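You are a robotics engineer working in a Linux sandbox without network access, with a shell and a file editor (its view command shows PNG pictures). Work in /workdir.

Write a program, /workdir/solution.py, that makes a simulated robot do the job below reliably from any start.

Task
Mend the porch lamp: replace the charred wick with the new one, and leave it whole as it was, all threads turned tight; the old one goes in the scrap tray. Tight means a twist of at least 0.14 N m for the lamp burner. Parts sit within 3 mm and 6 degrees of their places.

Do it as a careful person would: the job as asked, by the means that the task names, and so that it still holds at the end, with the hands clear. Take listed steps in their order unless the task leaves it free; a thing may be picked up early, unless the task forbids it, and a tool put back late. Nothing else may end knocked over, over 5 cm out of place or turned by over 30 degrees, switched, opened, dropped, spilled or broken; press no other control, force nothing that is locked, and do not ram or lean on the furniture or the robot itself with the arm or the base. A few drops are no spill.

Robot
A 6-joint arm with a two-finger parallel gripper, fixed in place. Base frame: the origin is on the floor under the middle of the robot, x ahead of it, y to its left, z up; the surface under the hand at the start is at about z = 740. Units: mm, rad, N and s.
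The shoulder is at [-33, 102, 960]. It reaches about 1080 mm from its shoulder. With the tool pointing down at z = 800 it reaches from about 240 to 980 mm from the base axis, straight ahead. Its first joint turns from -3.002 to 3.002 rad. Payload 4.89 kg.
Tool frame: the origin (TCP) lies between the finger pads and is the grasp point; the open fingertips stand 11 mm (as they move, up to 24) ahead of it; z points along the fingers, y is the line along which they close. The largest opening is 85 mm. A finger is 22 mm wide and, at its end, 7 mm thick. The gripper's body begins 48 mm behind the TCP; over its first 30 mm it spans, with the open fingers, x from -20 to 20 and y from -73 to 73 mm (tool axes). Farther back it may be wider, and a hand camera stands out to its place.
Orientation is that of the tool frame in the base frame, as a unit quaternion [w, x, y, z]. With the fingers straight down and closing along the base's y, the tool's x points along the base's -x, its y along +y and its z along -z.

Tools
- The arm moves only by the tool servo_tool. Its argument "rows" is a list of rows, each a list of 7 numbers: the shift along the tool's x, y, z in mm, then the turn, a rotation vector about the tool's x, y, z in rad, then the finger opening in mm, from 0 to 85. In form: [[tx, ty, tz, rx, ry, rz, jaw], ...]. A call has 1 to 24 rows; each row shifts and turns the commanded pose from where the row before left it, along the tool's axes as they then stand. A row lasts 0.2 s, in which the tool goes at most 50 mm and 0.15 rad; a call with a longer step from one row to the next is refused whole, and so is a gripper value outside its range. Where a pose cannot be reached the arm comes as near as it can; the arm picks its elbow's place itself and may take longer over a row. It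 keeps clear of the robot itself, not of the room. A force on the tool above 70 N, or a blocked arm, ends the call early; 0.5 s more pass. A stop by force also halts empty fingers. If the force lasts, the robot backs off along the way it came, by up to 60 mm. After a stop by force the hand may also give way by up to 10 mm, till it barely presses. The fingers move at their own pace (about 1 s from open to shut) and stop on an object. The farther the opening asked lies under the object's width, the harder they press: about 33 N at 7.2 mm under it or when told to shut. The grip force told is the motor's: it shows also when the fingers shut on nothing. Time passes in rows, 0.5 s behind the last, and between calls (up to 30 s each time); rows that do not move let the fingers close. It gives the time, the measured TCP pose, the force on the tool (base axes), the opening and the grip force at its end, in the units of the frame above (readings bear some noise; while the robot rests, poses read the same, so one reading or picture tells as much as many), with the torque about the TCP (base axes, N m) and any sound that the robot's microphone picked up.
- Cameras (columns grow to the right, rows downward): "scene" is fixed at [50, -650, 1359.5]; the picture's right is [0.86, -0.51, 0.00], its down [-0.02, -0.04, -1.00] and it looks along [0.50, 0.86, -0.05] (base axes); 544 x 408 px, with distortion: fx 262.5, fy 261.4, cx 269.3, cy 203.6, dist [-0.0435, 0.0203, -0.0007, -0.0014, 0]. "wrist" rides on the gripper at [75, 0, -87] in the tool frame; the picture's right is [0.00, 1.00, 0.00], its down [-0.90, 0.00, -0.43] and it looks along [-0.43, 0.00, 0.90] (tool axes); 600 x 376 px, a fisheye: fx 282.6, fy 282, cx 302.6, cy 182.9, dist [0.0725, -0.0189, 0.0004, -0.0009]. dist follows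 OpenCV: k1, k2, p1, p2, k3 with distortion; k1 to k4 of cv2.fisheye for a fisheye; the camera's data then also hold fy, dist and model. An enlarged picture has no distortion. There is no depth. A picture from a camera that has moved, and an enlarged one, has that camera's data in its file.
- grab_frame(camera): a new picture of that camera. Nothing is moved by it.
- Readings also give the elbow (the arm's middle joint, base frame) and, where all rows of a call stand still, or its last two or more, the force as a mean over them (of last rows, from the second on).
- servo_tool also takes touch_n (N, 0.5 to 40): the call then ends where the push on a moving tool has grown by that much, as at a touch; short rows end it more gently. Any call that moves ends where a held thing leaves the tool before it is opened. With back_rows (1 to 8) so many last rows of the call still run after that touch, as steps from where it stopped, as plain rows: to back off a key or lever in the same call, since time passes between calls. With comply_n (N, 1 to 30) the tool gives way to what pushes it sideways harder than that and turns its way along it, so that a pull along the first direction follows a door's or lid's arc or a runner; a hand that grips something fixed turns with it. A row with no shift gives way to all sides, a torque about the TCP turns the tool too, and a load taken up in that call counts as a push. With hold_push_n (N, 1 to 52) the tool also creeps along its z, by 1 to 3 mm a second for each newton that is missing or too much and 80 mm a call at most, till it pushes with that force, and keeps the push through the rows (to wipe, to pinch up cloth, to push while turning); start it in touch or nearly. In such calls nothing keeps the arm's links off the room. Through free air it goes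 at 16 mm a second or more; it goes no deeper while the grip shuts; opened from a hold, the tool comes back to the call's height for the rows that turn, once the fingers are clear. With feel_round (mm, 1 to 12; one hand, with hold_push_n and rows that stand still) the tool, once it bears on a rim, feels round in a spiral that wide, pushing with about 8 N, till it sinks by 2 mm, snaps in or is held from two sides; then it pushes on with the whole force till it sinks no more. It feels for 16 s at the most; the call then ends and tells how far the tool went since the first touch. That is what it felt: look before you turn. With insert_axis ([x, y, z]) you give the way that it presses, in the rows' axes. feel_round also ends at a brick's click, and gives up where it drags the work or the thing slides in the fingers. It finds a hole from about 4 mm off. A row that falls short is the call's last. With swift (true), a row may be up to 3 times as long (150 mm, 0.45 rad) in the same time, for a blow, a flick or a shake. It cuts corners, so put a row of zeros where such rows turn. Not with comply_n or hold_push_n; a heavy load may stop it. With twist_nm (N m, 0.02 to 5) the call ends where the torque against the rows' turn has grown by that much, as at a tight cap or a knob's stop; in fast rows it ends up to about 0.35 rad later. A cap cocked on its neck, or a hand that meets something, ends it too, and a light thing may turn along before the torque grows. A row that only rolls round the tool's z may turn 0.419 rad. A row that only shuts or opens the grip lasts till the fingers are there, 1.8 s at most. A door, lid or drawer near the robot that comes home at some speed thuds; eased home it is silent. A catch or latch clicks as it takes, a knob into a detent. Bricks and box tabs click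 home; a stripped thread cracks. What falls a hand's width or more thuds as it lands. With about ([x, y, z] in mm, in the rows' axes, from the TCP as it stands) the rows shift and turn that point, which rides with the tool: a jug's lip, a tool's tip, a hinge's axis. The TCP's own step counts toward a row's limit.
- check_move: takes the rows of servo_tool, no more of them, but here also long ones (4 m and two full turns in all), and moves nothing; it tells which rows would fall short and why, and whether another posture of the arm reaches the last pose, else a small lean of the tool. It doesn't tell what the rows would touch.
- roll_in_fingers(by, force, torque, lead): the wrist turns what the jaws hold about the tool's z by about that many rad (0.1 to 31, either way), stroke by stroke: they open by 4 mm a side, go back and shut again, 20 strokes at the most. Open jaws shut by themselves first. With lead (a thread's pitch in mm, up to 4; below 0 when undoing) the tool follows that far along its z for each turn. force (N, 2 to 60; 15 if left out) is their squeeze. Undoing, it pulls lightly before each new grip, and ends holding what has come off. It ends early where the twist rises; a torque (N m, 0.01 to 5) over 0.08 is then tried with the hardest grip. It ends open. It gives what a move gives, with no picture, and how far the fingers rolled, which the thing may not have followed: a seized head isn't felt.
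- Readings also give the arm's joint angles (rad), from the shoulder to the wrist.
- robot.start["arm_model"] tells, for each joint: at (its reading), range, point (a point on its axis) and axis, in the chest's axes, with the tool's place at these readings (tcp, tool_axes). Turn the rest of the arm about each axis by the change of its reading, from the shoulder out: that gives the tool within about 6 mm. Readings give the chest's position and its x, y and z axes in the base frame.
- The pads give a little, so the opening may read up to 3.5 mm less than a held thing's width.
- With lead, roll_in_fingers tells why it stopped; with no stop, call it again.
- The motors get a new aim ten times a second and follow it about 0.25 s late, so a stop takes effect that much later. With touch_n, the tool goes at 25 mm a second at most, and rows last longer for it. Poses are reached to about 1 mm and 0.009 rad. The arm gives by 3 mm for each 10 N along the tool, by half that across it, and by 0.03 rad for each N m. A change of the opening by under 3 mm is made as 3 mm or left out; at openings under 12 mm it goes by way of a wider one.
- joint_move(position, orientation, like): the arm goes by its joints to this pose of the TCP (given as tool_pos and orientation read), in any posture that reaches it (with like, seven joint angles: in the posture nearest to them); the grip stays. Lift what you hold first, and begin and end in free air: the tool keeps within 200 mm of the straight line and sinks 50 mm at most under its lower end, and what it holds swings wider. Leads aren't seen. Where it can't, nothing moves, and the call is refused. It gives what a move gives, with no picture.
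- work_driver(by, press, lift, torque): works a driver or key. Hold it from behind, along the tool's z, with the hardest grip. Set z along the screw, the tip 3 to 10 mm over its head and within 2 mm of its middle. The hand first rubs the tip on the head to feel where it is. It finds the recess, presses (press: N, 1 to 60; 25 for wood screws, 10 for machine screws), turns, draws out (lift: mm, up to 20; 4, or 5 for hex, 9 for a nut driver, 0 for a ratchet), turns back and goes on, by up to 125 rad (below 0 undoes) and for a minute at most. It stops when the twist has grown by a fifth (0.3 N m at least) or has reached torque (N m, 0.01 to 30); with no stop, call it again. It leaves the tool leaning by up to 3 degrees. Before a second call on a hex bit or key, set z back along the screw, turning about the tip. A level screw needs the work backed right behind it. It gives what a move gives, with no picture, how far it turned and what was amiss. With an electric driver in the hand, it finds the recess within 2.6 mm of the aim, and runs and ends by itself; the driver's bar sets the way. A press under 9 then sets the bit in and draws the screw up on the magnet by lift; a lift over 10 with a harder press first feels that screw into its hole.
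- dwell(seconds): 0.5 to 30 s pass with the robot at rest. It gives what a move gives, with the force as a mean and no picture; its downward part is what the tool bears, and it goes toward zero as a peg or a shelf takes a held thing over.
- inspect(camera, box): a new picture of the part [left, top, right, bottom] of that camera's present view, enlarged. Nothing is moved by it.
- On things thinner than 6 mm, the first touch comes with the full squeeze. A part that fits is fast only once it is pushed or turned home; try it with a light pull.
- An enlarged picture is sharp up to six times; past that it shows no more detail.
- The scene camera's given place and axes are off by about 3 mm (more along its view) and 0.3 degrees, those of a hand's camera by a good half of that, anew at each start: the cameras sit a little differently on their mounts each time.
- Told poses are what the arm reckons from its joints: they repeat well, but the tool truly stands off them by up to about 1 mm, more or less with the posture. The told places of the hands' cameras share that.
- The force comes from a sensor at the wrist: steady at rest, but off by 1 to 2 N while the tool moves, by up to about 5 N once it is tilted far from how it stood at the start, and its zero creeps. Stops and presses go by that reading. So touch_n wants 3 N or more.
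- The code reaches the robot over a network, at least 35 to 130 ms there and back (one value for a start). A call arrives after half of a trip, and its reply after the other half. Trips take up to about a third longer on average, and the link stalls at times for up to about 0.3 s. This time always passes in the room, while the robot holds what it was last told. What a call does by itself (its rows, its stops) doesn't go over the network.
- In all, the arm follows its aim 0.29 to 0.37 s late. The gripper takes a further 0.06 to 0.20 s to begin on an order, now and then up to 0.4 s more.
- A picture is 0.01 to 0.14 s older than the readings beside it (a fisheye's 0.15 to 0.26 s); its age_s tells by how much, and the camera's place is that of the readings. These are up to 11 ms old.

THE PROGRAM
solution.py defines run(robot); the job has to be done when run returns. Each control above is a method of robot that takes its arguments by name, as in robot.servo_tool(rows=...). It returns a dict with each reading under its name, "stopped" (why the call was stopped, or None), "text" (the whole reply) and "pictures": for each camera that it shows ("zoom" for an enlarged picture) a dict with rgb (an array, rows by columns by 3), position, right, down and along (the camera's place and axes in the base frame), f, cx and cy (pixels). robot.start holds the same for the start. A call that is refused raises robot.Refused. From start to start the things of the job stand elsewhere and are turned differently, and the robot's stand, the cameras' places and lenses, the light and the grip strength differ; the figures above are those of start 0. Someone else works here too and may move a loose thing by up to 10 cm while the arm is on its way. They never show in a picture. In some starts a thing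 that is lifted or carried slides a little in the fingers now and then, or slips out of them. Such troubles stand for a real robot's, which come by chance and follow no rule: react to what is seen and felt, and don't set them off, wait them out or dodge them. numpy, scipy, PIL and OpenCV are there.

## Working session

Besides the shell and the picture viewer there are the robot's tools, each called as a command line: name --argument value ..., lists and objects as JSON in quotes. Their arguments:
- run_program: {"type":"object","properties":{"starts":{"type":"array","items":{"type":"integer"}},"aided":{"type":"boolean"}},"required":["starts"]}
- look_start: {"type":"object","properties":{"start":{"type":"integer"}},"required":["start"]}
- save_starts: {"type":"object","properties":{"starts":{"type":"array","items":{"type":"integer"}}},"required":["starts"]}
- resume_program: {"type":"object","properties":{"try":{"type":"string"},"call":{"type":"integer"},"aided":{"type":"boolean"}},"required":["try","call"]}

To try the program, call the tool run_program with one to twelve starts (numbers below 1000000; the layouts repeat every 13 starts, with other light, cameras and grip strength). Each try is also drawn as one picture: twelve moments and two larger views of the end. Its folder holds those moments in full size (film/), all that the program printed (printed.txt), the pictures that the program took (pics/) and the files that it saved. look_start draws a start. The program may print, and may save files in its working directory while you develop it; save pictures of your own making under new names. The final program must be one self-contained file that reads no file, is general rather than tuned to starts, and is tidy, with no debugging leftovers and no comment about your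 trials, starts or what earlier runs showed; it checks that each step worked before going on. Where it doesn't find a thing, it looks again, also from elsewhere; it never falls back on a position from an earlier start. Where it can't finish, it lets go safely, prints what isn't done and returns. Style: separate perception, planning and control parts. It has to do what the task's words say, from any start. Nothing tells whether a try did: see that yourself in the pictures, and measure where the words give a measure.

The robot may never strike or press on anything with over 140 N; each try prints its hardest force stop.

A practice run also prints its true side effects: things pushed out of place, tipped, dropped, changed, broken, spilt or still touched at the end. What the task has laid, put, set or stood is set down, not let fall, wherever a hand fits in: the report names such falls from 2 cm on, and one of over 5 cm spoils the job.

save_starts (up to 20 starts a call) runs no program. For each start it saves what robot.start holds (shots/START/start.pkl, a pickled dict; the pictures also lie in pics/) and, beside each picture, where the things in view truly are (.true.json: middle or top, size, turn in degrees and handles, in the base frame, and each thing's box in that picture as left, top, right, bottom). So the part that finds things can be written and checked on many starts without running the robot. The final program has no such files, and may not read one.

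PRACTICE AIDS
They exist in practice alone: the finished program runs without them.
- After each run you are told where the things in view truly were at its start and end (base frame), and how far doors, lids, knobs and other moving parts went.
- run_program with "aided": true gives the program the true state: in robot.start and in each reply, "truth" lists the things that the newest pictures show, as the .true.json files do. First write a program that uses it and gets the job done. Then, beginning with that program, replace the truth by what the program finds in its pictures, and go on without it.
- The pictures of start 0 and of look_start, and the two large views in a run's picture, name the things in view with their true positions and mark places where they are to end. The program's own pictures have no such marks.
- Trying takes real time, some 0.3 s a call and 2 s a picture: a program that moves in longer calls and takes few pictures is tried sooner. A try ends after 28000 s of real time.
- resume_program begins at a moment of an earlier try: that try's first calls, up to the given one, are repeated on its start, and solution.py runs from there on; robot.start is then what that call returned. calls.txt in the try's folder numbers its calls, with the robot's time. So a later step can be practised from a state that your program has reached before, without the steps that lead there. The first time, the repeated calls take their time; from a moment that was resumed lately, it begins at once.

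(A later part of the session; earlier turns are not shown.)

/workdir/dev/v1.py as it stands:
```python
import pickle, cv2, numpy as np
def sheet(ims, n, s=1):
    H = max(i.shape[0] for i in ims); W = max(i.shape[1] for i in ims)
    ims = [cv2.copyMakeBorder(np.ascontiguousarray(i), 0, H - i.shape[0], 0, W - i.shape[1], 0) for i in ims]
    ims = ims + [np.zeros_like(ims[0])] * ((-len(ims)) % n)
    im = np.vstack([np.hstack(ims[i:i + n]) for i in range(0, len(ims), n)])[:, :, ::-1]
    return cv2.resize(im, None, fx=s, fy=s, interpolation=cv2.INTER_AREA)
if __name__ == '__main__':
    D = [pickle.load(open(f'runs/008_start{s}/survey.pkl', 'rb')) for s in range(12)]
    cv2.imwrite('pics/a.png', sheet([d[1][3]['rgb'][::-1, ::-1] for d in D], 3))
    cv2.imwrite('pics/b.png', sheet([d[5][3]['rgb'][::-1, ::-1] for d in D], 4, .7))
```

```bash
cd /workdir && cat src/00*.py src/20_percept.py
```

```text
# ======================================================================================
# Perception: pictures in, places of things out
# ======================================================================================

class View:
    """A picture of the hand camera, whose place is reckoned from the hand and the mount error."""

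    def __init__(self, picture, hand, mount_error):
        self.picture, self.hand, self.mount_error = picture, hand, mount_error
        self.rgb = np.asarray(picture["rgb"], np.float32)
        self.axes = np.array([picture["right"], picture["down"], picture["along"]], float)
        self.eye = hand.pos + hand.rot @ (Hand.CAMERA + mount_error)
        self.size = np.array(self.rgb.shape[1::-1])
        self.gradient = self._gradient(self.rgb)
        self._evidence = {}

    @staticmethod
    def _gradient(rgb):
        """Colour gradients, in units of the weakest one that counts as an edge."""
        smooth = cv2.GaussianBlur(rgb, (0, 0), 1.0)
        gx, gy = cv2.Sobel(smooth, -1, 1, 0, scale=0.125), cv2.Sobel(smooth, -1, 0, 1, scale=0.125)
        floor = max(1.5, 2.2 * float(np.median(np.sqrt((gx * gx + gy * gy).sum(axis=2)))))
        return gx / floor, gy / floor

    def project(self, points):
        return lens(self.picture, (points - self.eye) @ self.axes.T)

    def shows(self, points, blockers=()):
        """Which points are in the picture and not covered?"""
        pixels = self.project(points)
        seen = ((pixels > 4) & (pixels < self.size - 5)).all(axis=1)
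        for blocker in (self.hand, *blockers):
            if seen.any():
                seen[seen] = ~blocker.hides(points[seen], self.eye)
        return seen

    def scale(self, point):
        """Pixels per mm at this point."""
        return self.picture["f"] / max((point - self.eye) @ self.axes[2], 20.0)

    def colours(self, points):
        """The colours of a grid of points."""
        pixels = self.project(points).astype(np.float32)
        return cv2.remap(self.rgb, pixels[..., 0], pixels[..., 1], cv2.INTER_LINEAR)

    def normals(self, points, tangents):
        pixels = self.project(points)
        return pixels, unit(self.project(points + 0.1 * tangents) - pixels)[:, ::-1] * [1, -1]

    def edges_near(self, pixels, normals, reach):
        """The offset of the best edge along each normal, and whether there is one."""
        steps = np.arange(-np.ceil(reach) - 0.5, np.ceil(reach) + 0.6, 0.5)
        probes = (pixels[:, None] + steps[:, None] * normals[:, None]).astype(np.float32)
        gx, gy = (cv2.remap(g, probes[..., 0], probes[..., 1], cv2.INTER_LINEAR)
                  for g in self.gradient)
        nx, ny = normals[:, 0, None, None], normals[:, 1, None, None]
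        across = np.linalg.norm(gx * nx + gy * ny, axis=2)
        along = np.linalg.norm(gy * nx - gx * ny, axis=2)[:, 1:-1]
        left, mid, right = across[:, :-2], across[:, 1:-1], across[:, 2:]
        peaks = (mid >= left) & (mid > right) & (mid > 2 * along) & (mid > 1)
        merit = peaks * mid / (mid + 3) * np.exp(-(steps[1:-1] / reach) ** 2)
        best = np.arange(len(pixels)), merit.argmax(axis=1)
        bend = np.maximum(2 * mid[best] - left[best] - right[best], 1e-6)
        found = merit[best] > 0
        return found * (steps[1:-1][best[1]] + 0.25 * (right[best] - left[best]) / bend), found

    def evidence(self, shrink):
        """For each of 12 directions, a small picture of how much edge lies that way."""
        if shrink not in self._evidence:
            small = cv2.resize(self.rgb, None, fx=1 / shrink, fy=1 / shrink,
                               interpolation=cv2.INTER_AREA)
            gx, gy = self._gradient(small)
            xx, xy, yy = (gx * gx).sum(axis=2), (gx * gy).sum(axis=2), (gy * gy).sum(axis=2)
            layers = []
            for angle in np.arange(12) * np.pi / 12:
                c, s = np.cos(angle), np.sin(angle)
                energy = np.maximum(c * c * xx + 2 * c * s * xy + s * s * yy, 0)
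                layer = energy / (energy + 2) * (energy / (xx + yy + 1e-6)) ** 4
                layer[[0, -1]] = layer[:, [0, -1]] = 0
                layers.append(layer)
            self._evidence[shrink] = np.array(layers, np.float32)
        return self._evidence[shrink]


def lens(picture, ahead):
    """Pixels of points that are given in the camera's axes."""
    across, depth = ahead[..., :2], ahead[..., 2:]
    if picture.get("model") != "fisheye":
        return across / np.maximum(depth, 1.0) * picture["f"] + [picture["cx"], picture["cy"]]
    radius = np.maximum(np.linalg.norm(across, axis=-1, keepdims=True), 1e-9)
    angle = np.minimum(np.arctan2(radius, depth), 1.4)
    bent = angle * np.polyval([*picture["dist"][::-1], 1.0], angle ** 2)
    return across / radius * bent * [picture["f"], picture["fy"]] + [picture["cx"], picture["cy"]]


SURE = 0.65     # the score from which a sighting is believed
LIKELY = 0.5    # and that from which it is worth a closer look


@dataclass(frozen=True, eq=False)
class Sighting:
    body: Body
    support: float    # the share of its edges in view that the picture bears out
    in_view: float    # the share of its edges that is in view

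    @property
    def score(self):
        return self.support / self.body.part.clarity * min(1.0, self.in_view / 0.5)


def surest(*sightings):
    return max(sightings, key=lambda sighting: sighting.score)


def visible_outline(view, body, blockers, spacing):
    points, tangents = body.outline(view.eye, spacing)
    seen = view.shows(points, blockers)
    return points[seen], tangents[seen], seen.mean()


def fit(view, body, freedom, blockers=(), basis=np.eye(3), slack=1.0):
    """Move a body until its edges lie on those of the picture.

    freedom: how far it may shift along and turn about each column of basis (standard deviations).
    slack: how far its edges may be off to begin with.
    """
    scale = view.scale(body.middle)
    spread = np.array(freedom, float)
    moved = np.zeros(6)
    for reach in (1.5 * slack, slack, slack, 0.6 * slack, 0.4, 0.3, 0.3):
        points, tangents, in_view = visible_outline(view, body, blockers, 1.0)
        if len(points) < 15:
            return Sighting(body, 0.0, 0.0)
        pixels, normals = view.normals(points, tangents)
        reach = max(2.0, reach * scale)
        offsets, found = view.edges_near(pixels, normals, reach)
        pivot = body.top
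        motions = [*basis.T, *(np.cross(axis, points - pivot) for axis in basis.T)]
        slopes = np.array([((view.project(points + 1e-3 * motion) - pixels) * normals).sum(axis=1)
                           for motion in motions]).T * 1e3
        step = np.zeros(6)
        for _ in range(4):
            weights = 0.25 * found / (1 + ((offsets - slopes @ step) / (0.35 * reach)) ** 2)
            step = np.linalg.solve(slopes.T @ (slopes * weights[:, None]) + np.diag(spread ** -2),
                                   slopes.T @ (weights * offsets) - moved / spread ** 2)
        moved += step
        body = body.turned(turn(basis @ step[3:]), pivot).shifted(basis @ step[:3])
    close = abs(offsets - slopes @ step) < 0.7 + 0.12 * scale
    return Sighting(body, float((found & close).mean()), float(in_view))


def scan(view, body, shifts, step, blockers=()):
    """How well the body's edges match the picture after each of these shifts."""
    points, tangents, in_view = visible_outline(view, body, blockers, 1.5 + step)
    if in_view < 0.2:
        return np.zeros(len(shifts))
    shrink = max(1.0, round(2 * view.scale(body.middle) * step / 1.7) / 2)
    evidence = view.evidence(shrink)
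    normals = view.normals(points, tangents)[1]
    layer = np.round(np.arctan2(normals[:, 1], normals[:, 0]) * 12 / np.pi).astype(int) % 12
    ahead = (points - view.eye) @ view.axes.T + (shifts @ view.axes.T)[:, None]
    pixels = ((lens(view.picture, ahead) + 0.5) / shrink).astype(int)
    rows = np.clip(pixels[..., 1], 0, evidence.shape[1] - 1)
    columns = np.clip(pixels[..., 0], 0, evidence.shape[2] - 1)
    return evidence[layer, rows, columns].mean(axis=1) * min(1.0, in_view / 0.5)


def grid(first, second, half, step):
    """A square of shifts along two directions."""
    ticks = np.arange(-np.round(half / step), np.round(half / step) + 1) * step
    return (ticks[:, None, None] * first + ticks[None, :, None] * second).reshape(-1, 3)


def refit(view, body, freedom, blockers=(), basis=np.eye(3), slack=1.0):
    """Fit, and where that comes out poorly, start again a little way off to each side.

    The two edges of a thin wall are easily taken for one another.
    """
    best = fit(view, body, freedom, blockers, basis, slack)
    if 0.3 < best.support < 0.8:
        others = [fit(view, body.shifted(sign * min(spread, 1.5) * way), freedom, blockers, basis, 0.8)
                  for way, spread in zip(basis.T, freedom) for sign in (-1, 1)]
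        best = surest(best, *others)
    return best


def best_match(view, guesses, shifts, step, freedom, blockers=(), basis=np.eye(3), tries=4):
    """Scan round every guess, then fit the most promising places."""
    leads = []
    for guess in guesses:
        scores = scan(view, guess, shifts, step, blockers)
        leads.append((scores.max(), guess.shifted(shifts[scores.argmax()])))
    leads.sort(key=lambda lead: -lead[0])
    return surest(refit(view, leads[0][1], freedom, blockers, basis, step),
                  *(fit(view, body, freedom, blockers, basis, step) for _, body in leads[1:tries]))


def find_upright(view, guess, half, blockers=(), rises=(0.0,), give=0.3):
    """Look for a standing part within half of where it is guessed to be.

    It may stand higher by any of the rises, and give is how well those are known.
    """
    east, north = np.eye(3)[:2]
    step = 1.0 if half < 70 else 1.5
    tile = min(half, 18.0)
    tiles = grid(east, north, half - tile, 2 * tile)
    guesses = [guess.shifted(tile_shift + rise * UP) for tile_shift in tiles for rise in rises]
    return best_match(view, guesses, grid(east, north, tile, step), step,
                      (20, 20, give, 0.004, 0.004, 0.004), blockers)


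def find_in_hand(view, guess):
    """Look for a held part, which may have slid or swung between the pads."""
    hand = view.hand
    unmoved = refit(view, guess, (2, 1, 0.3, 0.02, 0.02, 0.02), basis=hand.rot)
    if unmoved.score > 0.85:
        return unmoved
    swings = np.linspace(-0.42, 0.42, 29 if guess.part.height + guess.part.radius > 80 else 15)
    slides = np.arange(8, hand.bite(guess) + 8, 24)
    guesses = [guess.shifted(-slide * UP).turned(turn(swing * hand.rot[:, 1]), hand.pinch)
               for swing in swings for slide in slides]
    shifts = grid(hand.rot[:, 0], hand.rot[:, 2], 14, 0.8)
    moved = best_match(view, guesses, shifts, 0.8, (10, 1, 10, 0.02, 0.3, 0.05), basis=hand.rot)
    return moved if moved.score > unmoved.score + 0.08 else unmoved
cat: 'src/00*.py': No such file or directory
```

```bash
cd /workdir && cat src/30_plan.py src/40_control.py
```

```text
# ======================================================================================
# Planning: what is where, where things are to go, and how the hand gets there
# ======================================================================================

DOWN = np.diag([-1.0, 1.0, -1.0])
HEADING_RANGE = (-2.85, 2.45)     # what the last joint allows, measured from the bearing


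def tool_down(heading, lean=0.0, roll=0.0):
    """Fingers down, the camera behind them; lean tips the fingers toward the heading."""
    return Rotation.from_euler("ZYX", [heading, -lean, roll]).as_matrix() @ DOWN


class Workspace:
    """The arm's reach."""

    SPAN, SIDE_OFFSET, WRIST_LINK, TOOL_LENGTH = 817.0, 134.0, 100.0, 242.0

    def __init__(self, start):
        self.shoulder = np.add(start["arm_model"]["point"][0], start["chest position"])

    def bearing(self, point):
        return float(np.arctan2(point[1] - self.shoulder[1], point[0] - self.shoulder[0]))

    def polar(self, bearing, radius, z):
        return at_height(self.shoulder, z) + radius * level(bearing)

    def angles(self, pos, rot):
        """Heading, lean and roll; the heading is counted on as the last joint turns."""
        heading, pitch, roll = Rotation.from_matrix(rot @ DOWN).as_euler("ZYX")
        middle = self.bearing(pos) + np.mean(HEADING_RANGE)
        return np.array([middle + wrap(heading - middle), -pitch, roll])

    def spare(self, pos, rot):
        """How much farther the arm could stretch than it has to for this pose."""
        wrist = pos - self.TOOL_LENGTH * rot[:, 2]
        radius = max(apart(wrist, self.shoulder), 2 * self.SIDE_OFFSET)
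        outward = level(self.bearing(wrist) - np.arcsin(self.SIDE_OFFSET / radius))
        link = self.WRIST_LINK * unit([-rot[2, 2], rot[:, 2] @ outward])
        offset = wrist - self.shoulder
        return self.SPAN - np.hypot(offset @ outward - link[0], offset[2] - link[1])

    def covers(self, point):
        return 300 < apart(point, self.shoulder) < 1020

    def clamp(self, pos, rot):
        """The place nearest to pos, toward the base, that the arm reaches."""
        for _ in range(3):
            pos = pos + min(self.spare(pos, rot) - 6, 0.0) * level(self.bearing(pos))
        return pos

    def lean_for(self, pos):
        """The least lean of the hand with which the arm reaches this place at ease."""
        for lean in np.arange(0.0, 0.5, 0.025):
            if self.spare(pos, tool_down(self.bearing(pos), lean)) > 14:
                break
        return lean


class World:
    """Where everything was last seen."""

    def __init__(self, foot):
        self.font = Body(FONT, foot)
        self.places = {part: self.seated(part) for part in (OLD_WICK, *STACK)}
        self.tray = None

    def seated(self, part):
        return Body(part, self.font.at(part.seat))

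    def on_lamp(self, body):
        return apart(body.foot, self.font.foot) < 10 and body.foot[2] > TABLE_Z + 60

    def fitted(self):
        return [body for body in self.places.values() if self.on_lamp(body)]

    def landmarks(self):
        """What shows the lamp's axis well, the highest first."""
        fitted = {body.part: body for body in self.fitted()}
        return [fitted[part] for part in (CHIMNEY, BURNER) if part in fitted] + [self.font]

    def bodies(self, but=None):
        return [body for body in (self.font, *self.places.values()) if body.part is not but]

    def move_lamp(self, foot):
        step = at_height(foot - self.font.foot, 0.0)
        self.places.update({body.part: body.shifted(step) for body in self.fitted()})
        self.font = self.font.shifted(step)

    def note(self, body):
        """Take in a sighting. A part that is high above the table tells where the lamp is."""
        if body.part is FONT or body.foot[2] > TABLE_Z + 60:
            self.move_lamp(body.foot)
        if body.part is not FONT:
            self.places[body.part] = body

    def note_slip(self, body):
        """Guess where a part has fallen: back onto the lamp, or onto the table below it."""
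        over_lamp = apart(body.middle, self.font.foot) < 25
        self.places[body.part] = (self.seated(body.part) if over_lamp
                                  else Body(body.part, at_height(body.middle, TABLE_Z)))

    def is_taken(self, point, but):
        """Is some other part known to be here?"""
        return any(apart(body.middle, point) < body.part.radius for body in self.bodies(but))

    def in_tray(self, body):
        offset = (body.middle - self.tray.centre) @ turn(self.tray.heading * UP)
        return abs(offset[0]) < TRAY_INSIDE[0] / 2 and abs(offset[1]) < TRAY_INSIDE[1] / 2

    def ceiling(self, start, end, reach):
        """The height of the tallest thing within reach of a straight way."""
        return max([TABLE_Z + 30] + [body.highest for body in self.bodies()
                                     if off_line(body.middle, start, end) < reach + body.spread])

    def clearance(self, hand, but=None):
        """The least gap between the hand, as it comes down, and the things round it."""
        return min([np.inf] + [apart(centre, body.middle) - radius - body.spread
                               for centre, radius in hand.spheres() for body in self.bodies(but)
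                               if centre[2] - radius < body.highest + 5])


def off_line(point, start, end):
    """The distance of a point from a stretch of line, as seen from above; for arrays too."""
    way, offset = (end - start)[..., :2], (point - start)[..., :2]
    share = np.clip((offset * way).sum(axis=-1) / ((way * way).sum(axis=-1) + 1e-9), 0, 1)
    return np.linalg.norm(offset - share[..., None] * way, axis=-1)


class Layout:
    """Chooses free places on the table: spots for parts to wait, and a site to turn them over.

    At the site the hand lies nearly level, so it needs a free lane.
    """

    LANE_HEADING = 0.35    # measured from the bearing

    def __init__(self, table, world, workspace):
        self.world = world
        points, room = table.points[::4, ::4].reshape(-1, 3), table.room()[::4, ::4].ravel()
        points = points * [1, 1, 0] + TABLE_Z * UP
        outward = (points - workspace.shoulder) * [1, 1, 0]
        radius = np.linalg.norm(outward, axis=1)
        from_lamp = np.linalg.norm(points - world.font.foot, axis=1)
        usable = (radius > 430) & (radius < 760) & (from_lamp > 170) & (room > 50)
        if not usable.any():
            raise Trouble("no free place on the table")
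        self.points, self.room, self.radius = points[usable], room[usable], radius[usable]
        ahead = unit(outward[usable]) @ turn(self.LANE_HEADING * UP).T
        self.lanes = np.array([self.points - 110 * ahead, self.points + 260 * ahead])
        self.taken = []    # places that turned out not to be free
        wick = world.places[NEW_WICK].middle    # the board by the wick is hard to tell from the table
        self.off_board = np.minimum(np.linalg.norm(self.points - wick, axis=1), 250)
        self.site = None
        self.turning_site()

    def _gaps(self, start, end, but):
        """From each stretch of line, the gap to the lamp and the least gap to anything."""
        gaps = [off_line(body.middle, start, end) - body.spread for body in self.world.bodies(but)]
        gaps += [off_line(place, start, end) - 40 for place in self.taken]
        return gaps[0], np.min(gaps, axis=0)

    def turning_site(self, part=None):
        to_lamp, to_any = self._gaps(*self.lanes, part)
        merit = (np.minimum(self.room, 100) + np.minimum(to_lamp, 220) + 3 * np.minimum(to_any, 80)
                 - 0.5 * abs(self.radius - 540) - 0.05 * to_lamp + self.off_board)
        if self.site is not None:
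            merit[self.site] += 25
        self.site = int(merit.argmax())
        return self.points[self.site]

    def spot(self):
        to_lamp, to_any = self._gaps(self.points, self.points, None)
        to_lane = off_line(self.points, *self.lanes[:, self.site])
        merit = (np.minimum(self.room, 110) + 2 * np.minimum(to_any, 120)
                 + np.minimum(to_lane, 160) - 0.1 * to_lamp + self.off_board)
        return self.points[merit.argmax()]


def grasp_at(body, heading, lean):
    """The hand, still open, where it takes a standing or lying part."""
    part, rot = body.part, tool_down(heading, lean)
    if body.upright:
        contact, depth = body.at(part.grip - 12 + 11 * np.sin(abs(lean))), 12.0
    else:
        contact = body.at(part.grip - 17)
        tips = Hand(contact, rot, part.width).lowest
        depth = max((body.lowest + 2 - tips) / np.cos(lean), 0.0)
    return Hand(contact - depth * rot[:, 2], rot, part.width + 22)


def plan_grasp(world, workspace, body, lean):
    """Of the headings that the part allows, take one that keeps the hand clear of other things."""
    bearing = workspace.bearing(body.middle)
    if body.lying:
        along = np.arctan2(body.axis[1], body.axis[0]) - bearing
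        turns = [wrap(along), wrap(along + np.pi)]
    else:
        turns = np.linspace(-1.8, 1.8, 13)
    hands = {turned: grasp_at(body, bearing + turned, lean * np.sign(np.cos(turned)))
             for turned in turns if HEADING_RANGE[0] < turned < HEADING_RANGE[1]}

    def merit(turned):
        hand = hands[turned]
        return (min(world.clearance(hand, body.part), 25) - 8 * abs(turned)
                + min(workspace.spare(hand.pos + 50 * UP, hand.rot), 0))

    return hands[max(hands, key=merit)]


def resting_pose(load, point, heading):
    """The pose of the hand in which its load (a body in tool axes) would rest at a point.

    Of the tilts at which the part can rest, the one that leaves the hand most upright is taken.
    """
    rot = tool_down(heading)
    axis = rot @ load.axis
    tilt = min((0.0, *load.part.tilts), key=lambda tilt: abs(tilt - np.arccos(axis[2].clip(-1, 1))))
    goal = Body.resting(load.part, point, tilt, np.arctan2(axis[1], axis[0]))
    rot = turn_between(axis, goal.axis) @ rot
    return goal.foot - rot @ load.foot, rot

# ======================================================================================
# Control: the arm, the jaws and the hand camera
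# ======================================================================================

STILL = [0.0] * 6


class Arm:
    """Moves the hand in base coordinates and keeps track of what it holds.

    Rows count from the commanded pose, which a load parts from the measured one; so both are kept.
    """

    def __init__(self, robot):
        self.robot = robot
        self.workspace = Workspace(robot.start)
        self.jaw = 85.0
        self.load = None                  # the held body, in tool axes
        self.mount_error = np.zeros(3)
        self._read(robot.start)
        self.aim_pos, self.aim_rot = self.pos, self.rot
        self._lens = picture = robot.start["pictures"]["wrist"]
        self._camera_axes = np.array([picture[way] for way in ("right", "down", "along")]) @ self.rot

    def _read(self, reply):
        self.pos = np.array(reply["tool_pos"], float)
        self.rot = Rotation.from_quat(np.roll(reply["orientation"], -1)).as_matrix()
        self.gap = float(reply["finger_gap"])
        self.force = np.array(reply.get("mean force", reply["wrist_force"]), float)
        self.twist = float(reply["moment"][2])

    @property
    def hand(self):
        return Hand(self.pos, self.rot, self.gap)

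    @property
    def angles(self):
        return self.workspace.angles(self.aim_pos, self.aim_rot)

    @property
    def held(self):
        return Body(self.load.part, self.pos + self.rot @ self.load.foot, self.rot @ self.load.axis)

    def hold(self, body):
        self.load = Body(body.part, (body.foot - self.pos) @ self.rot, body.axis @ self.rot)

    def hang(self, rot=None):
        """How far the fingers or their load reach below the TCP with the hand turned so."""
        rot = self.rot if rot is None else rot
        lows = [Hand(np.zeros(3), rot, min(self.gap, self.jaw)).lowest]
        if self.load:
            lows.append(self.load.turned(rot, np.zeros(3)).lowest)
        return -min(lows)

    def _servo(self, rows, **options):
        """Run rows; tells why they were stopped, if they were."""
        for first in range(0, len(rows), 24):
            batch = np.array(rows[first:first + 24], float)
            reply = self.robot.servo_tool(rows=[[*row, self.jaw] for row in batch.tolist()], **options)
            self._read(reply)
            for row in batch:
                self.aim_pos = self.aim_pos + self.aim_rot @ row[:3]
                self.aim_rot = self.aim_rot @ turn(row[3:])
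            if reply["stopped"] or "hold_push_n" in options:
                self.aim_pos, self.aim_rot = self.pos, self.rot
            if self.load and self.gap < self.jaw + 2:
                lost = self.held
                self.release()
                raise Slipped(lost)
            if reply["stopped"]:
                return reply["stopped"]
        return None

    def _rows(self, pos, rot, step):
        start, end = self.angles, self.workspace.angles(pos, rot)
        way = pos - self.aim_pos
        count = int(max(np.linalg.norm(way) / step, np.linalg.norm(end - start) / 0.13)) + 1
        rots = [tool_down(*angles) for angles in np.linspace(start, end, count + 1)]
        return [[*(way / count @ before), *Rotation.from_matrix(before.T @ after).as_rotvec()]
                for before, after in zip(rots, rots[1:])]

    def move(self, pos, rot=None, step=35.0):
        """Go straight through free air."""
        rot = self.aim_rot if rot is None else rot
        for _ in range(2):
            stopped = self._servo(self._rows(pos, rot, step) + [STILL])
            miss = np.linalg.norm(pos - self.pos)
            if stopped:
                raise Trouble(f"the hand was stopped on its way: {stopped}")
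            share = 0.3 if miss < 1.2 else 1.0
            self.aim_pos = pos + share * (self.pos - pos)
            self.aim_rot = rot @ turn(share * Rotation.from_matrix(rot.T @ self.rot).as_rotvec())
            if miss < 1.2:
                return
        if miss > 6:
            raise Trouble("a place is out of reach")

    def rise(self, z):
        if z > self.aim_pos[2] + 1:
            self.move(self.workspace.clamp(at_height(self.aim_pos, z), self.aim_rot), step=20)

    def strain(self, shift):
        """Shift the aim whether or not the hand can follow; tells the force."""
        self._servo([[*(shift @ self.aim_rot), 0.0, 0.0, 0.0], STILL, STILL, STILL])
        return self.force

    def feel(self, pos, step, force):
        """Go straight, slowly, until something is touched; tells whether it was."""
        start, rot = self.aim_pos, self.aim_rot
        touched = self._servo(self._rows(pos, rot, step), touch_n=force) is not None
        if touched:
            way = unit(pos - start)
            self.aim_pos, self.aim_rot = start + way * (way @ (self.pos - start)), rot
        return touched

    def feel_round(self, width):
        """Press down lightly and feel round for the way in."""
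        self._servo([STILL] * 3, hold_push_n=8.0, feel_round=width,
                    insert_axis=(-UP @ self.rot).tolist())

    def rest(self):
        """Stand still, for a steady reading of the force."""
        self._servo([STILL] * 3)
        return self.force

    def set_jaw(self, opening):
        self.load, self.jaw = None, float(np.clip(opening, 0, 85))
        self._servo([STILL] * 2)

    def grip(self, body):
        part = body.part
        self.set_jaw(part.width - part.squeeze)
        if not -3 < self.gap - part.width < 4:
            self.set_jaw(part.width + 22)
            raise Trouble(f"the jaws did not close on the {part.name}")
        self.hold(body.shifted(-self.hand.off_centre(body) * self.rot[:, 1]))

    def release(self):
        self.set_jaw(self.load.part.width + 18)

    def roll(self, angle, lead=0.0, step=0.3, **options):
        """Turn about the tool's axis and advance by lead for each turn; tells of a stop."""
        count = int(abs(angle) / step) + 1
        row = [0.0, 0.0, lead * angle / (2 * np.pi * count), 0.0, 0.0, angle / count]
        return self._servo([row] * count, **options) is not None

    def look(self):
        self.rest()
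        picture = self.robot.grab_frame(camera="wrist")["pictures"]["wrist"]
        return View(picture, self.hand, self.mount_error)

    def zoom(self, point, radius):
        """An enlarged picture of what lies within radius of a point."""
        self.rest()
        axes = self._camera_axes @ self.rot.T
        ahead = axes @ (point - self.pos - self.rot @ (Hand.CAMERA + self.mount_error))
        size = np.array(self._lens["rgb"].shape[1::-1])
        half = np.clip(self._lens["f"] * np.arctan2(radius, np.linalg.norm(ahead)), 45, 165)
        centre = np.clip(lens(self._lens, ahead), half, size - half)
        box = [int(edge) for edge in (*(centre - half), *(centre + half))]
        picture = self.robot.inspect(camera="wrist", box=box)["pictures"]["zoom"]
        return View(picture, self.hand, self.mount_error)
```

```bash
cd /workdir && cat src/50_job.py
```

```text
# ======================================================================================
# The job
# ======================================================================================

STROKE = np.radians(300)    # as far as the last joint turns in one go
BITE = 0.10                 # N m at the wrist: the burner begins to bear on its seat
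TIGHT = 0.32                # N m at the wrist, which reads more than the thread keeps


def is_tight(twists):
    """The twist has reached its mark, or stays firm while the whole lamp begins to turn."""
    return twists[-1] > TIGHT or min(twists[-6:]) > 0.65 * TIGHT


class Job:
    def __init__(self, robot):
        self.arm = Arm(robot)
        self.workspace = self.arm.workspace
        self.setbacks = (Trouble, robot.Refused)
        self.world = None
        self.layout = None

    # ---- getting about ----

    def safe_height(self, start, end, rot):
        ceiling = self.world.ceiling(start, end, 85) if self.world else TABLE_Z + 270
        return ceiling + 10 + self.arm.hang(rot)

    def travel(self, pos, rot, jaw=None):
        """Up, across over everything on the way, and down."""
        arm = self.arm
        height = max(self.safe_height(arm.pos, pos, turned) for turned in (arm.aim_rot, rot))
        arm.rise(height)
        if jaw is not None:
            arm.jaw = jaw
        above = self.workspace.clamp(at_height(pos, max(height, pos[2])), rot)
        arm.move(above, rot)
        if np.linalg.norm(above - pos) > 0.5:
            arm.move(pos, rot, step=20)

    def go_above(self, pos, turned=0.0, jaw=None):
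        """Bring the hand, pointing down, as near to a place as it reaches."""
        lean = 0.0 if turned else self.workspace.lean_for(pos)
        rot = tool_down(self.workspace.bearing(pos) + turned, lean)
        self.travel(self.workspace.clamp(pos, rot), rot, jaw)

    def hover(self, body, turned=0.0):
        """Bring the open hand above a body, to look at it."""
        height = max(self.world.ceiling(body.middle, body.middle, 85), body.highest)
        self.go_above(at_height(body.middle, height + 36), turned, jaw=85.0)

    def overviews(self, toward):
        """Wide views of the table from one place after another."""
        bearing = self.workspace.bearing(toward)
        for aside, radius, lean in ((0, 495, 0.3), (0.4, 495, 0.3), (0, 560, 0.0), (-0.4, 495, 0.3)):
            self.travel(self.workspace.polar(bearing + aside, radius, TABLE_Z + 455),
                        tool_down(bearing + aside, lean))
            yield self.arm.look()

    # ---- finding things ----

    def survey(self):
        """Find the lamp, the tray, the new wick and the free part of the table."""
        self.world = None
        self.world = world = World(self.find_lamp())
        self.calibrate()
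        lamp = world.font.foot
        table = TableMap(next(self.overviews(lamp)), lamp, 650)
        world.tray = self.search_tray()
        wick = next(self.search_table(NEW_WICK, lamp), None)
        if wick is None:
            raise Trouble("the new wick was not found")
        world.note(wick)
        self.layout = Layout(table, world, self.workspace)
        return True

    def find_lamp(self):
        for view in self.overviews(self.arm.pos):
            for lead in filter(self.workspace.covers, shade_leads(view)):
                sighting = find_shade(self.arm.zoom(lead + SHADE.seat * UP, 120), lead, 45)
                if sighting.score > SURE:
                    return at_height(sighting.body.foot, TABLE_Z)
        raise Trouble("the lamp was not found")

    def calibrate(self):
        """Look at the shade from three sides, to learn how the camera sits on the hand."""
        world, views, tops = self.world, [], []
        for turned in (0.0, 1.9, -1.9):
            shade = world.places[SHADE]
            self.hover(shade, turned)
            views.append(self.arm.zoom(shade.middle, 85 if turned else 100))
            sighting = find_shade(views[-1], shade.foot, 18 if turned else 36)
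            if sighting.score < SURE:
                raise Trouble("the lamp is not where it was")
            tops.append(sighting.body.top)
            if not turned:
                world.move_lamp(sighting.body.foot)
        self.arm.mount_error = find_mount_error(views, tops, shade.top[2])

    def search_tray(self):
        lamp = self.world.font.foot
        for view in self.overviews(lamp):
            for tray in TableMap(view, lamp, 650).tray_leads():
                if self.workspace.covers(tray.centre):
                    return tray
        raise Trouble("the scrap tray was not found")

    def sight_tray(self):
        """Look from close by where the tray is now."""
        arm, centre = self.arm, self.world.tray.centre
        self.go_above(centre + 220 * UP)
        leads = TableMap(arm.look(), centre, 220, [arm.held] if arm.load else []).tray_leads()
        self.world.tray = leads[0] if leads else self.search_tray()

    def search_table(self, part, near):
        """What might be this part, in one wide view after another."""
        world, lamp = self.world, self.world.font.foot
        for view in self.overviews(lamp):
            leads = TableMap(view, lamp, 650, world.bodies(part)).part_leads(part)
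            leads = [lead for lead in sorted(leads, key=lambda lead: apart(lead, near))
                     if self.workspace.covers(lead) and not world.is_taken(lead, part)]
            sightings = []
            for lead in (*leads[:6], world.tray.centre):
                sightings.append(self.recognise(Body(part, lead), 36))
                if sightings[-1].score > 0.75:
                    break
            for sighting in sorted(sightings, key=lambda sighting: -sighting.score)[:2]:
                if sighting.score > LIKELY:
                    yield sighting.body

    def recognise(self, guess, half):
        """Look, from where the hand is, for a part within half of where it is guessed to be."""
        part, world = guess.part, self.world
        view = self.arm.zoom(guess.middle, max(part.radius, 0.35 * part.height) + half + 5)
        blockers = [body for body in world.bodies(part) if apart(body.middle, guess.middle) < 200]
        if self.arm.load:
            blockers.append(self.arm.held)
        if part is FONT:
            return find_upright(view, guess, half, blockers)
        if world.on_lamp(guess):
            rises = np.arange(0, 11, 2.0) if part is BURNER and half < 40 else (0.0,)
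            return find_upright(view, world.seated(part), half, blockers, rises)
        found = find_loose(view, part, guess.middle, half, blockers)
        return replace(found, support=0.0) if world.is_taken(found.body.middle, part) else found

    def guesses(self, last):
        """Where a part may be: where it was, near there, or anywhere on the table."""
        yield last
        sighting = self.recognise(last, 126)
        if sighting.score > LIKELY:
            yield sighting.body
        yield from self.search_table(last.part, last.middle)

    def locate(self, part):
        """Go and look from close by where a part is now."""
        last = self.world.places[part]
        for guess in self.guesses(last):
            self.world.note(guess)
            self.hover(guess)
            sighting = self.recognise(guess, 18)
            if sighting.score > SURE:
                self.world.note(sighting.body)
                return sighting.body
            self.world.note(last)
        raise Trouble(f"the {part.name} was not found")

    def check_load(self):
        """Look how the held part sits between the pads; tells whether that was seen."""
        held = self.arm.held
        view = self.arm.zoom(held.middle, max(held.part.radius, 0.35 * held.part.height) + 22)
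        sighting = find_in_hand(view, held)
        if sighting.score > SURE:
            self.arm.hold(sighting.body)
        return sighting.score > SURE

    # ---- taking and setting down ----

    def reach_round(self, body, hand):
        """Come down with the open fingers on both sides of a part."""
        above = at_height(hand.pos, self.safe_height(hand.pos, hand.pos, hand.rot) + 2)
        self.travel(self.workspace.clamp(above, hand.rot), hand.rot, hand.gap)
        if self.arm.feel(hand.pos, 4.0, 6.0) and self.arm.pos[2] > hand.pos[2] + 3:
            raise Trouble(f"something is in the way of the {body.part.name}")

    def lift(self):
        """Raise the held part clear of what it stood on; put it back if it sticks or slides."""
        arm, part = self.arm, self.arm.load.part
        self.world.places.pop(part, None)
        floor, bite = arm.held.lowest, arm.hand.bite(arm.held)
        ceiling = self.world.ceiling(arm.pos, arm.pos, 0)
        for _ in range(3):
            clear = at_height(arm.pos, ceiling + 10 + arm.hang())
            if clear[2] > arm.pos[2] + 1 and arm.feel(clear, 4.0, 9.0):
                break
            self.check_load()
            if arm.hand.bite(arm.held) < 0.4 * bite:
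                break
            if arm.held.lowest > ceiling + 5:
                return
        self.lower(floor, allowed=part.height)
        raise Trouble(f"the {part.name} could not be lifted")

    def pick(self, body, *bound_for):
        """Take a part, with as much lean as it needs to be lifted here and lowered there."""
        height = max(self.world.ceiling(body.middle, body.middle, 0), body.highest) + 15
        lean = max(self.workspace.lean_for(place + body.part.grip * UP)
                   for place in (at_height(body.middle, height), *bound_for))
        self.reach_round(body, plan_grasp(self.world, self.workspace, body, lean))
        self.arm.grip(body)
        self.lift()

    def let_go(self):
        arm = self.arm
        body = self.world.places[arm.load.part] = arm.held
        arm.release()
        arm.rise(body.highest + 10 + arm.hang())

    def rests_below(self, z):
        """Is the held part down below this height? If it seems not, it may only have slid."""
        return self.arm.held.lowest < z or self.check_load() and self.arm.held.lowest < z

    def lower(self, floor, allowed=4.0):
        """Lower the held part until it rests, at most allowed above that floor, and let go."""
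        arm = self.arm
        down = at_height(arm.aim_pos, floor + arm.hang())
        if arm.pos[2] > down[2] + 55:
            arm.move(down + 45 * UP, step=20)
        touched = arm.pos[2] > down[2] + 8 and arm.feel(down + 5 * UP, 3.0, 4.0)
        touched = touched or arm.feel(down - 12 * UP, 1.0, 3.5)
        if not (touched and self.rests_below(floor + allowed)):
            self.layout.taken.append(arm.held.middle)
            raise Trouble(f"the {arm.load.part.name} does not come to rest as it should")
        self.let_go()

    def set_down(self, spot, heading=None):
        """Carry the held part to a spot and set it down there."""
        arm = self.arm
        heading = self.workspace.bearing(spot) if heading is None else heading
        above = at_height(spot, self.world.ceiling(spot, spot, 85) + 20)
        self.travel(*resting_pose(arm.load, above, heading))
        self.check_load()
        arm.move(*resting_pose(arm.load, above, heading))
        self.lower(spot[2])

    def free_hand(self):
        """Be rid of what a failed try has left in the hand."""
        if self.arm.load and self.arm.load.part in self.world.places:    # not lifted yet
            self.arm.release()
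        elif self.arm.load:
            self.set_down(self.layout.spot())

    def turn_over(self, body):
        """One move toward standing a part up: to the site, foot outward, then a quarter turn."""
        site = self.layout.turning_site(body.part)
        bearing = self.workspace.bearing(site)
        lane = bearing + Layout.LANE_HEADING
        skew = wrap(np.arctan2(-body.axis[1], -body.axis[0]) - lane) if body.lying else 0.0
        if apart(body.middle, site) < 40 and abs(skew) < 0.3:
            self.quarter_turn(body, lane + skew)
        else:
            self.pick(body)
            middle = np.mean(HEADING_RANGE)
            turned = middle + wrap(self.arm.angles[0] - skew - bearing - middle) if skew else 0.0
            self.set_down(site, bearing + np.clip(turned, *HEADING_RANGE))

    def quarter_turn(self, body, heading):
        """Take a part with the fingers leaning out, and set it down with them leaning in."""
        arm = self.arm
        self.reach_round(body, grasp_at(body, heading, np.pi / 6))
        arm.grip(body)
        self.lift()
        arm.rise(TABLE_Z + body.part.height + 25)
        rot = tool_down(heading, -np.pi / 3)
        goal = UP if body.lying else -level(heading)
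        arm.move(arm.pos, turn_between(rot @ arm.load.axis, goal) @ rot)
        self.lower(TABLE_Z)
        arm.move(arm.pos + 40 * UP, tool_down(heading))

    # ---- at the lamp ----

    def over_lamp(self, gap):
        lamp = self.world.font.foot
        return at_height(lamp, self.world.ceiling(lamp, lamp, 0) + gap)

    def sight_lamp(self):
        """With a part in hand, stop beside the lamp and look where its top is."""
        arm, world = self.arm, self.world
        for _ in range(3):
            above = self.over_lamp(14)
            radius, bearing = apart(above, self.workspace.shoulder), self.workspace.bearing(above)
            aside = (arm.load.part.radius + 50) / radius
            beside = self.workspace.polar(bearing - aside, radius, above[2])
            self.travel(*resting_pose(arm.load, beside, bearing))
            sightings = (self.recognise(landmark, half)
                         for half in (12, 126) for landmark in world.landmarks())
            sighting = next((each for each in sightings if each.score > SURE), None)
            if sighting:
                world.move_lamp(sighting.body.foot)
                if apart(sighting.body.foot, above) < 15:
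                    return
        raise Trouble("the lamp is not to be seen where it was")

    def insert(self):
        """Lower the held part onto the lamp's axis, down to its seat or its thread."""
        arm, part = self.arm, self.arm.load.part
        self.sight_lamp()
        entry, seat = self.over_lamp(9), self.world.seated(part).foot[2]
        for _ in range(2):
            self.check_load()
            arm.move(*resting_pose(arm.load, entry, self.workspace.bearing(entry)), step=20)
        bottom = arm.aim_pos[2] + seat - entry[2] - 8
        allowed = 4 * THREAD_PITCH + 1.5 if part is BURNER else 2.5
        for _ in range(3):
            if not arm.feel(at_height(arm.aim_pos, bottom), 2.0 if part is SHADE else 1.2, 5.0):
                break
            if self.rests_below(seat + allowed):
                return self.let_go()
            arm.feel_round(2.5)
        self.lift()
        raise Trouble(f"the {part.name} did not go down to its seat")

    def grip_burner(self, burner, turned):
        """Close on the burner, square on its axis; tells the readings of the empty hand."""
        arm = self.arm
        hand = grasp_at(burner, self.workspace.bearing(burner.foot) + turned, 0.0)
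        if np.linalg.norm(hand.pos - arm.pos) > 8:
            self.reach_round(burner, hand)
        else:
            arm.roll(arm.angles[0] - self.workspace.angles(hand.pos, hand.rot)[0], step=0.4)
        arm.move(hand.pos, hand.rot)
        free = arm.rest(), arm.twist
        arm.grip(burner)
        return free

    def end_stroke(self, burner):
        """Open on the burner, which has stayed on the lamp's axis."""
        burner = Body(BURNER, at_height(burner.foot, self.arm.held.foot[2]))
        self.world.places[BURNER] = burner
        self.arm.release()
        return burner

    def pulls_free(self, free_force):
        """Pull lightly; tells whether the burner came along. If not, a slight pull stays on."""
        for _ in range(4):
            if (free_force - self.arm.strain(1.2 * UP))[2] > 3.5:
                self.arm.strain(-1.2 * UP)
                return False
        return True

    def unscrew(self, burner):
        """Undo the burner stroke by stroke until a light pull lifts it."""
        for _ in range(9):
            seated = burner.foot[2] < self.world.seated(BURNER).foot[2] + 1.5
            free_force, _ = self.grip_burner(burner, HEADING_RANGE[0] + 0.03)
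            if self.pulls_free(free_force):
                return self.lift()
            self.arm.roll(-STROKE, THREAD_PITCH + 1, twist_nm=1.0 if seated else 0.2)
            if self.pulls_free(free_force):
                return self.lift()
            burner = self.end_stroke(burner)
        raise Trouble("the burner does not come off its thread")

    def screw_stroke(self, burner, twists):
        """One stroke down the thread: briskly while it runs free, in small steps once it bites."""
        arm = self.arm
        _, free_twist = self.grip_burner(burner, HEADING_RANGE[0] + 0.03 + STROKE)
        last_heading, stopped = arm.angles[0] - STROKE, False
        for _ in range(40):
            left = arm.angles[0] - last_heading
            if left < 0.05 or is_tight(twists):
                break
            if stopped or twists[-1] > BITE:
                stopped = arm.roll(0.04, THREAD_PITCH)
            else:
                stopped = arm.roll(min(left, STROKE / 2), step=0.11, hold_push_n=5.0, twist_nm=BITE)
            twists.append(abs(arm.twist - free_twist))
        return self.end_stroke(burner)

    def tighten(self, burner):
        """Run the burner down its thread and pull it tight; if it binds, take it off again."""
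        twists = [0.0]
        for _ in range(9):
            burner = self.screw_stroke(burner, twists)
            if is_tight(twists):
                if burner.foot[2] < self.world.seated(BURNER).foot[2] + 3:
                    return
                self.unscrew(burner)
                break
        raise Trouble("the burner did not run down its thread")

    # ---- the steps: each one looks, acts if need be, and tells whether it found the work done ----

    def take_off(self, part):
        body = self.locate(part)
        if not self.world.on_lamp(body):
            return True
        if part is BURNER:
            self.unscrew(body)
        else:
            self.pick(body)
        self.set_down(self.layout.spot())
        return False

    def scrap(self, part):
        world = self.world
        body = self.locate(part)
        if not world.on_lamp(body):
            self.sight_tray()
            if world.in_tray(body):
                return True
            body = self.locate(part)
        self.pick(body, world.tray.centre + 50 * UP)
        self.sight_tray()
        self.set_down(world.tray.centre + TRAY_FLOOR * UP)
        return False

    def put_on(self, part):
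        body = self.locate(part)
        if self.world.on_lamp(body):
            if part is BURNER:
                self.tighten(body)
            return True
        if body.upright:
            self.pick(body, self.over_lamp(20))
            self.insert()
        else:
            self.turn_over(body)
        return False

    def persist(self, step, *parts):
        """Repeat a step until a look shows it done; tells whether it came to that."""
        failures = 0
        for _ in range(16):
            try:
                self.free_hand()
                if step(*parts):
                    return True
            except self.setbacks as setback:
                print(f"Setback: {setback}.")
                if isinstance(setback, Slipped):
                    self.world.note_slip(setback.body)
                failures += 1
                if failures == 6:
                    break
        return False

    def withdraw(self):
        """Empty the hand and take it clear of the table."""
        self.free_hand()
        bearing = self.workspace.bearing(self.arm.pos)
        self.go_above(self.workspace.polar(bearing, 520, TABLE_Z + 400))
        return True


def run(robot):
    job = Job(robot)
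    steps = [("find the lamp, the new wick and the scrap tray", job.survey)]
    steps += [(f"take off the {part.name}", job.take_off, part) for part in STACK[::-1]]
    steps += [("put the charred wick in the scrap tray", job.scrap, OLD_WICK)]
    steps += [(f"fit the {part.name}", job.put_on, part) for part in (NEW_WICK, *STACK)]
    while steps and job.persist(*steps[0][1:]):
        steps.pop(0)
    job.persist(job.withdraw)
    if steps:
        print("Not done: " + "; ".join(step[0] for step in steps) + ".")
    else:
        print("The lamp is mended.")
```

```bash
cd /workdir && cat dev/lib.py dev/ov2.py dev/hook.py; ls runs | tail -30
```

```text
import sys, pickle, glob, json, time, re
sys.path.insert(0, '/workdir/dev')
from v1 import sheet
exec(''.join(open(f).read() for f in sorted(glob.glob('/workdir/src/*.py'))))
def overlay(view, bodies, blockers=(), text=''):
    im = np.clip(view.rgb, 0, 255).astype(np.uint8).copy()
    for b in bodies:
        P, T, _ = visible_outline(view, b, blockers, 1.0)
        if len(P) == 0: continue
        px, n = view.normals(P, T); off, ok = view.edges_near(px, n, 2.5)
        ok &= abs(off) < .7 + .12 * view.scale(b.middle)
        for u, k in zip(px, ok): cv2.circle(im, tuple(np.round(u * 16).astype(int).tolist()), 20, (0, 255, 0) if k else (255, 0, 0), -1, cv2.LINE_AA, 4)
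    im = im[::-1, ::-1].copy()
    cv2.putText(im, text, (4, 18), 0, .55, (255, 0, 255), 2)
    return im
def loadpic(f):
    d = json.load(open(f + '.json'))
    d = {k: (np.array(v) if isinstance(v, list) else v) for k, v in d.items()}
    d['rgb'] = cv2.imread(f + '.png')[:, :, ::-1].copy(); return d
def hand_of(pic, gap):
    A = np.array([pic['right'], pic['down'], pic['along']]); M = np.array([[0, 1, 0], [-.903, 0, -.4296], [-.4296, 0, .903]])
    R = A.T @ M
    return Hand(pic['position'] - R @ Hand.CAMERA, R, gap)
def desc(s): return f'{s.body.part.name} foot {s.body.foot.round(2)} axis {s.body.axis.round(3)} sup {s.support:.2f} view {s.in_view:.2f}'
PARTS = {p.name: p for p in (FONT, OLD_WICK, NEW_WICK, *STACK)}
PARTS.update({'burner': BURNER, 'font': FONT})
def logof(run): return pickle.load(open(f'/workdir/runs/{run}/log.pkl', 'rb'))
def view_of(run, e, mount=None):
    f = picfile(run, e['n'])
    pic = dict(e['pic']); pic['rgb'] = cv2.imread(f)[:, :, ::-1].copy()
    return View(pic, Hand(*e['hand']), e['mount'] if mount is None else mount)
def body_of(e): return Body(PARTS[e['part']], e['foot'], e['axis'])

def picfile(run, n):
    calls = [int(l.split()[0]) for l in open(f'/workdir/runs/{run}/log.txt') if re.match(r' +\d+ (inspect|grab_frame)', l)]
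    files = sorted((f for f in glob.glob(f'/workdir/runs/{run}/pics/*.png') if '/000_' not in f), key=lambda f: int(f.split('/')[-1].split('_')[0]))
    return files[len(files) - len(calls) + calls.index(n)]
# usage: ov2.py ncols run:n ...
exec(open('/workdir/dev/lib.py').read())
ims = []
for a in sys.argv[2:]:
    run, n = a.split(':'); n = int(n); L = logof(run)
    e = max([e for e in L if e['n'] == n], key=lambda e: e['sup'])
    ims.append(overlay(view_of(run, e), [body_of(e)], text=f"{a} {e['fn']} {e['sup']:.2f}"))
cv2.imwrite('/workdir/pics/a.png', sheet(ims, int(sys.argv[1])))


# ---------------- DEV HOOK ----------------
import pickle as _pk, time as _tm, traceback as _tb, builtins as _bi
np.set_printoptions(precision=2, suppress=True, linewidth=200)
_run = run
_LOG = []
_F = open('log.txt', 'w')
def _log(*a): _bi.print(*a, file=_F, flush=True)
def print(*a): _log(*a); _bi.print(f'[{_S.n}]', *a)
_JOB = None
_INJECT = {}; _SEEN = {}; _HELD = {}
class _Spy:
    def __init__(s, r): s.r = r; s.start = r.start; s.Refused = r.Refused; s.n = 0; s.truth = None; s.inject = None
    def __getattr__(s, name):
        def call(**kw):
            if s.inject and name == 'servo_tool':
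                o = s.inject(s, kw)
                if o: return o
            return s.raw(name, **kw)
        return call
    def raw(s, name, **kw):
        o = getattr(s.r, name)(**kw); s.n += 1
        for t in o.get('truth') or []:
            if 'centre' not in t: continue
            old = _SEEN.get(t['name']); _SEEN[t['name']] = (t['centre'], s.n)
            if old and apart(old[0], t['centre']) > 15 and old[1] > _HELD.get(t['name'].replace('lamp ', ''), -9) + 3: print('MOVED', t['name'], old, t['centre'])
        if _JOB and _JOB.arm.load: _HELD[_JOB.arm.load.part.name] = s.n + 1
        if 'left the tool' in (o.get('stopped') or ''): print('LOST at', o['tool_pos'], 'foot', _JOB.arm.held.lowest if _JOB.arm.load else '', 'dz', np.array(kw['rows'])[:, :3].sum(0).round())
        if name == 'servo_tool':
            rows = np.array(kw['rows']); opt = {k: v for k, v in kw.items() if k != 'rows'}
            _log(f"   {s.n:3d} t{o['time']:.0f} n{len(rows)} d{rows[:, :3].sum(0).round(1)} r{rows[:, 5].sum():.2f} j{rows[-1, 6]:.0f} {opt or ''} -> {o['tool_pos']} F{o.get('mean force', o['wrist_force'])} Mz{o['moment'][2]} g{o['finger_gap']}/{o['gripper_force']} {(o['stopped'] or '')[:60]}",
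                 *[l for l in o['text'].split('\n') if 'sound' in l or 'out of reach' in l])
        else:
            s.truth = o.get('truth'); _log(f"   {s.n:3d} {name} {kw.get('box', '')}")
        return o
def _wrap(name):
    f = globals()[name]
    def g(view, *a, **k):
        t = _tm.process_time(); r = f(view, *a, **k)
        if isinstance(r, Sighting):
            b = r.body; tr = [x for x in (_S.truth or []) if x['name'] in (b.part.name, 'lamp ' + b.part.name)]
            slide = ''
            if name == 'find_in_hand':
                d = (b.foot - a[0].foot) @ view.hand.rot; sw = np.linalg.norm(np.cross(b.axis, a[0].axis))
                slide = f"tool {((b.foot - view.hand.pos) @ view.hand.rot)} moved {d} swing {sw:.3f}"
                if np.linalg.norm(d) > 3.5 or sw > .04 or r.score < .7: print(f'SLIDE? {b.part.name} {slide} sup {r.support:.2f}')
            _log(f"  * {name} {b.part.name} mid {b.middle} foot_z {b.foot[2]:.1f} ax {b.axis.round(3).tolist()} sup {r.support:.2f} view {r.in_view:.2f} ({_tm.process_time() - t:.1f}s)",
                  slide, f"TRUE {tr[0]['centre']} yaw {tr[0]['yaw']} tilt {tr[0]['tilt']}" if tr else '')
            _LOG.append(dict(n=_S.n, fn=name, pic={k: v for k, v in view.picture.items() if k != 'rgb'}, hand=(view.hand.pos, view.hand.rot, view.hand.gap), mount=view.mount_error, part=b.part.name, foot=b.foot, axis=b.axis, sup=r.support, in_view=r.in_view, truth=_S.truth,
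                             guess=(a[0].foot, a[0].axis) if isinstance(a[0], Body) else None))
        else: _log('  *', name, r if not isinstance(r, Body) else r.axis)
        return r
    globals()[name] = g
for _n in ('find_upright', 'find_fallen', 'find_in_hand', 'find_mount_error', 'foot_first'): _wrap(_n)
def _trace(name):
    f = getattr(Job, name)
    def g(self, *a, **k):
        global _JOB
        _JOB = self
        _log('#', name, *[x.name if isinstance(x, Part) else x.part.name if isinstance(x, Body) else x if isinstance(x, np.ndarray) else '' for x in a]); r = f(self, *a, **k)
        if name == 'sight_tray': _log('  * tray', self.world.tray.centre, self.world.tray.length, self.world.tray.breadth, [x['centre'] for x in (_S.truth or []) if x['name'] == 'scrap tray'])
        return r
    setattr(Job, name, g)
for _n in ('take_off', 'scrap', 'put_on', 'pick', 'set_down', 'turn_over', 'quarter_turn', 'insert', 'unscrew', 'tighten', 'search_table', 'search_tray', 'sight_tray', 'calibrate'): _trace(_n)
_look = Arm.look
def _look2(self):
    v = _look(self)
    _LOG.append(dict(n=_S.n, fn='look', pic={k: x for k, x in v.picture.items() if k != 'rgb'}, hand=(v.hand.pos, v.hand.rot, v.hand.gap), mount=v.mount_error, sup=0, truth=_S.truth,
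                     bodies=[(b.part.name, b.foot, b.axis) for b in _JOB.world.bodies()] if _JOB and _JOB.world else []))
    return v
Arm.look = _look2
def _setup(s):
    if not _INJECT: return
    todo = dict(_INJECT)
    def inject(s, kw):
        if not _JOB or not _JOB.arm.load: return
        arm = _JOB.arm; name = arm.load.part.name
        if name not in todo or 'touch_n' not in kw or np.array(kw['rows'])[:, 2].sum() < 20: return
        if apart(arm.pos, _JOB.world.font.foot) < 100: return
        tilt, ang = todo.pop(name); n = int(abs(tilt) / .14) + 1
        r = np.array([np.cos(ang), np.sin(ang), 0]) * tilt / n
        print('INJECT', name, tilt, ang)
        s.raw('servo_tool', rows=[[0, 0, 0, *r, arm.jaw]] * n)
        if tilt > 1.2:
            R = arm.rot @ turn(r * n); dz = max(arm.pos[2] - 740 - 75, 1); s.raw('servo_tool', rows=[[*(-UP * dz / 6 @ R), 0, 0, 0, arm.jaw]] * 6)
        s.raw('servo_tool', rows=[[0] * 6 + [85]] * 3)
        if tilt > 1.2: s.raw('servo_tool', rows=[[*(UP * 25 @ R), 0, 0, 0, 85]] * 4)
        s.raw('servo_tool', rows=[[0, 0, -20 / n, *-r, 85] for _ in range(n)] + [[0, 0, -30, 0, 0, 0, 85]] * 2)
        o = s.raw('servo_tool', rows=[[0] * 6 + [arm.jaw]] * 3)
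        o['stopped'] = 'injected'
        return o
    s.inject = inject
def run(robot):
    global _S
    _S = _Spy(robot); _setup(_S)
    try: _run(_S)
    except Exception: print(_tb.format_exc())
    _pk.dump(_LOG, open('log.pkl', 'wb'))
012_start2
013_start2
014_start2
014_start3
015_start12
015_start3
015_start8
015_start9
016_start12
017_start12
018_start12
019_start101
019_start102
019_start103
019_start104
019_start105
019_start106
020_start102
021_start3
022_start3
023_start0
024_start0
025_start107
025_start108
025_start109
025_start110
025_start111
025_start112
025_start113
025_start114
```

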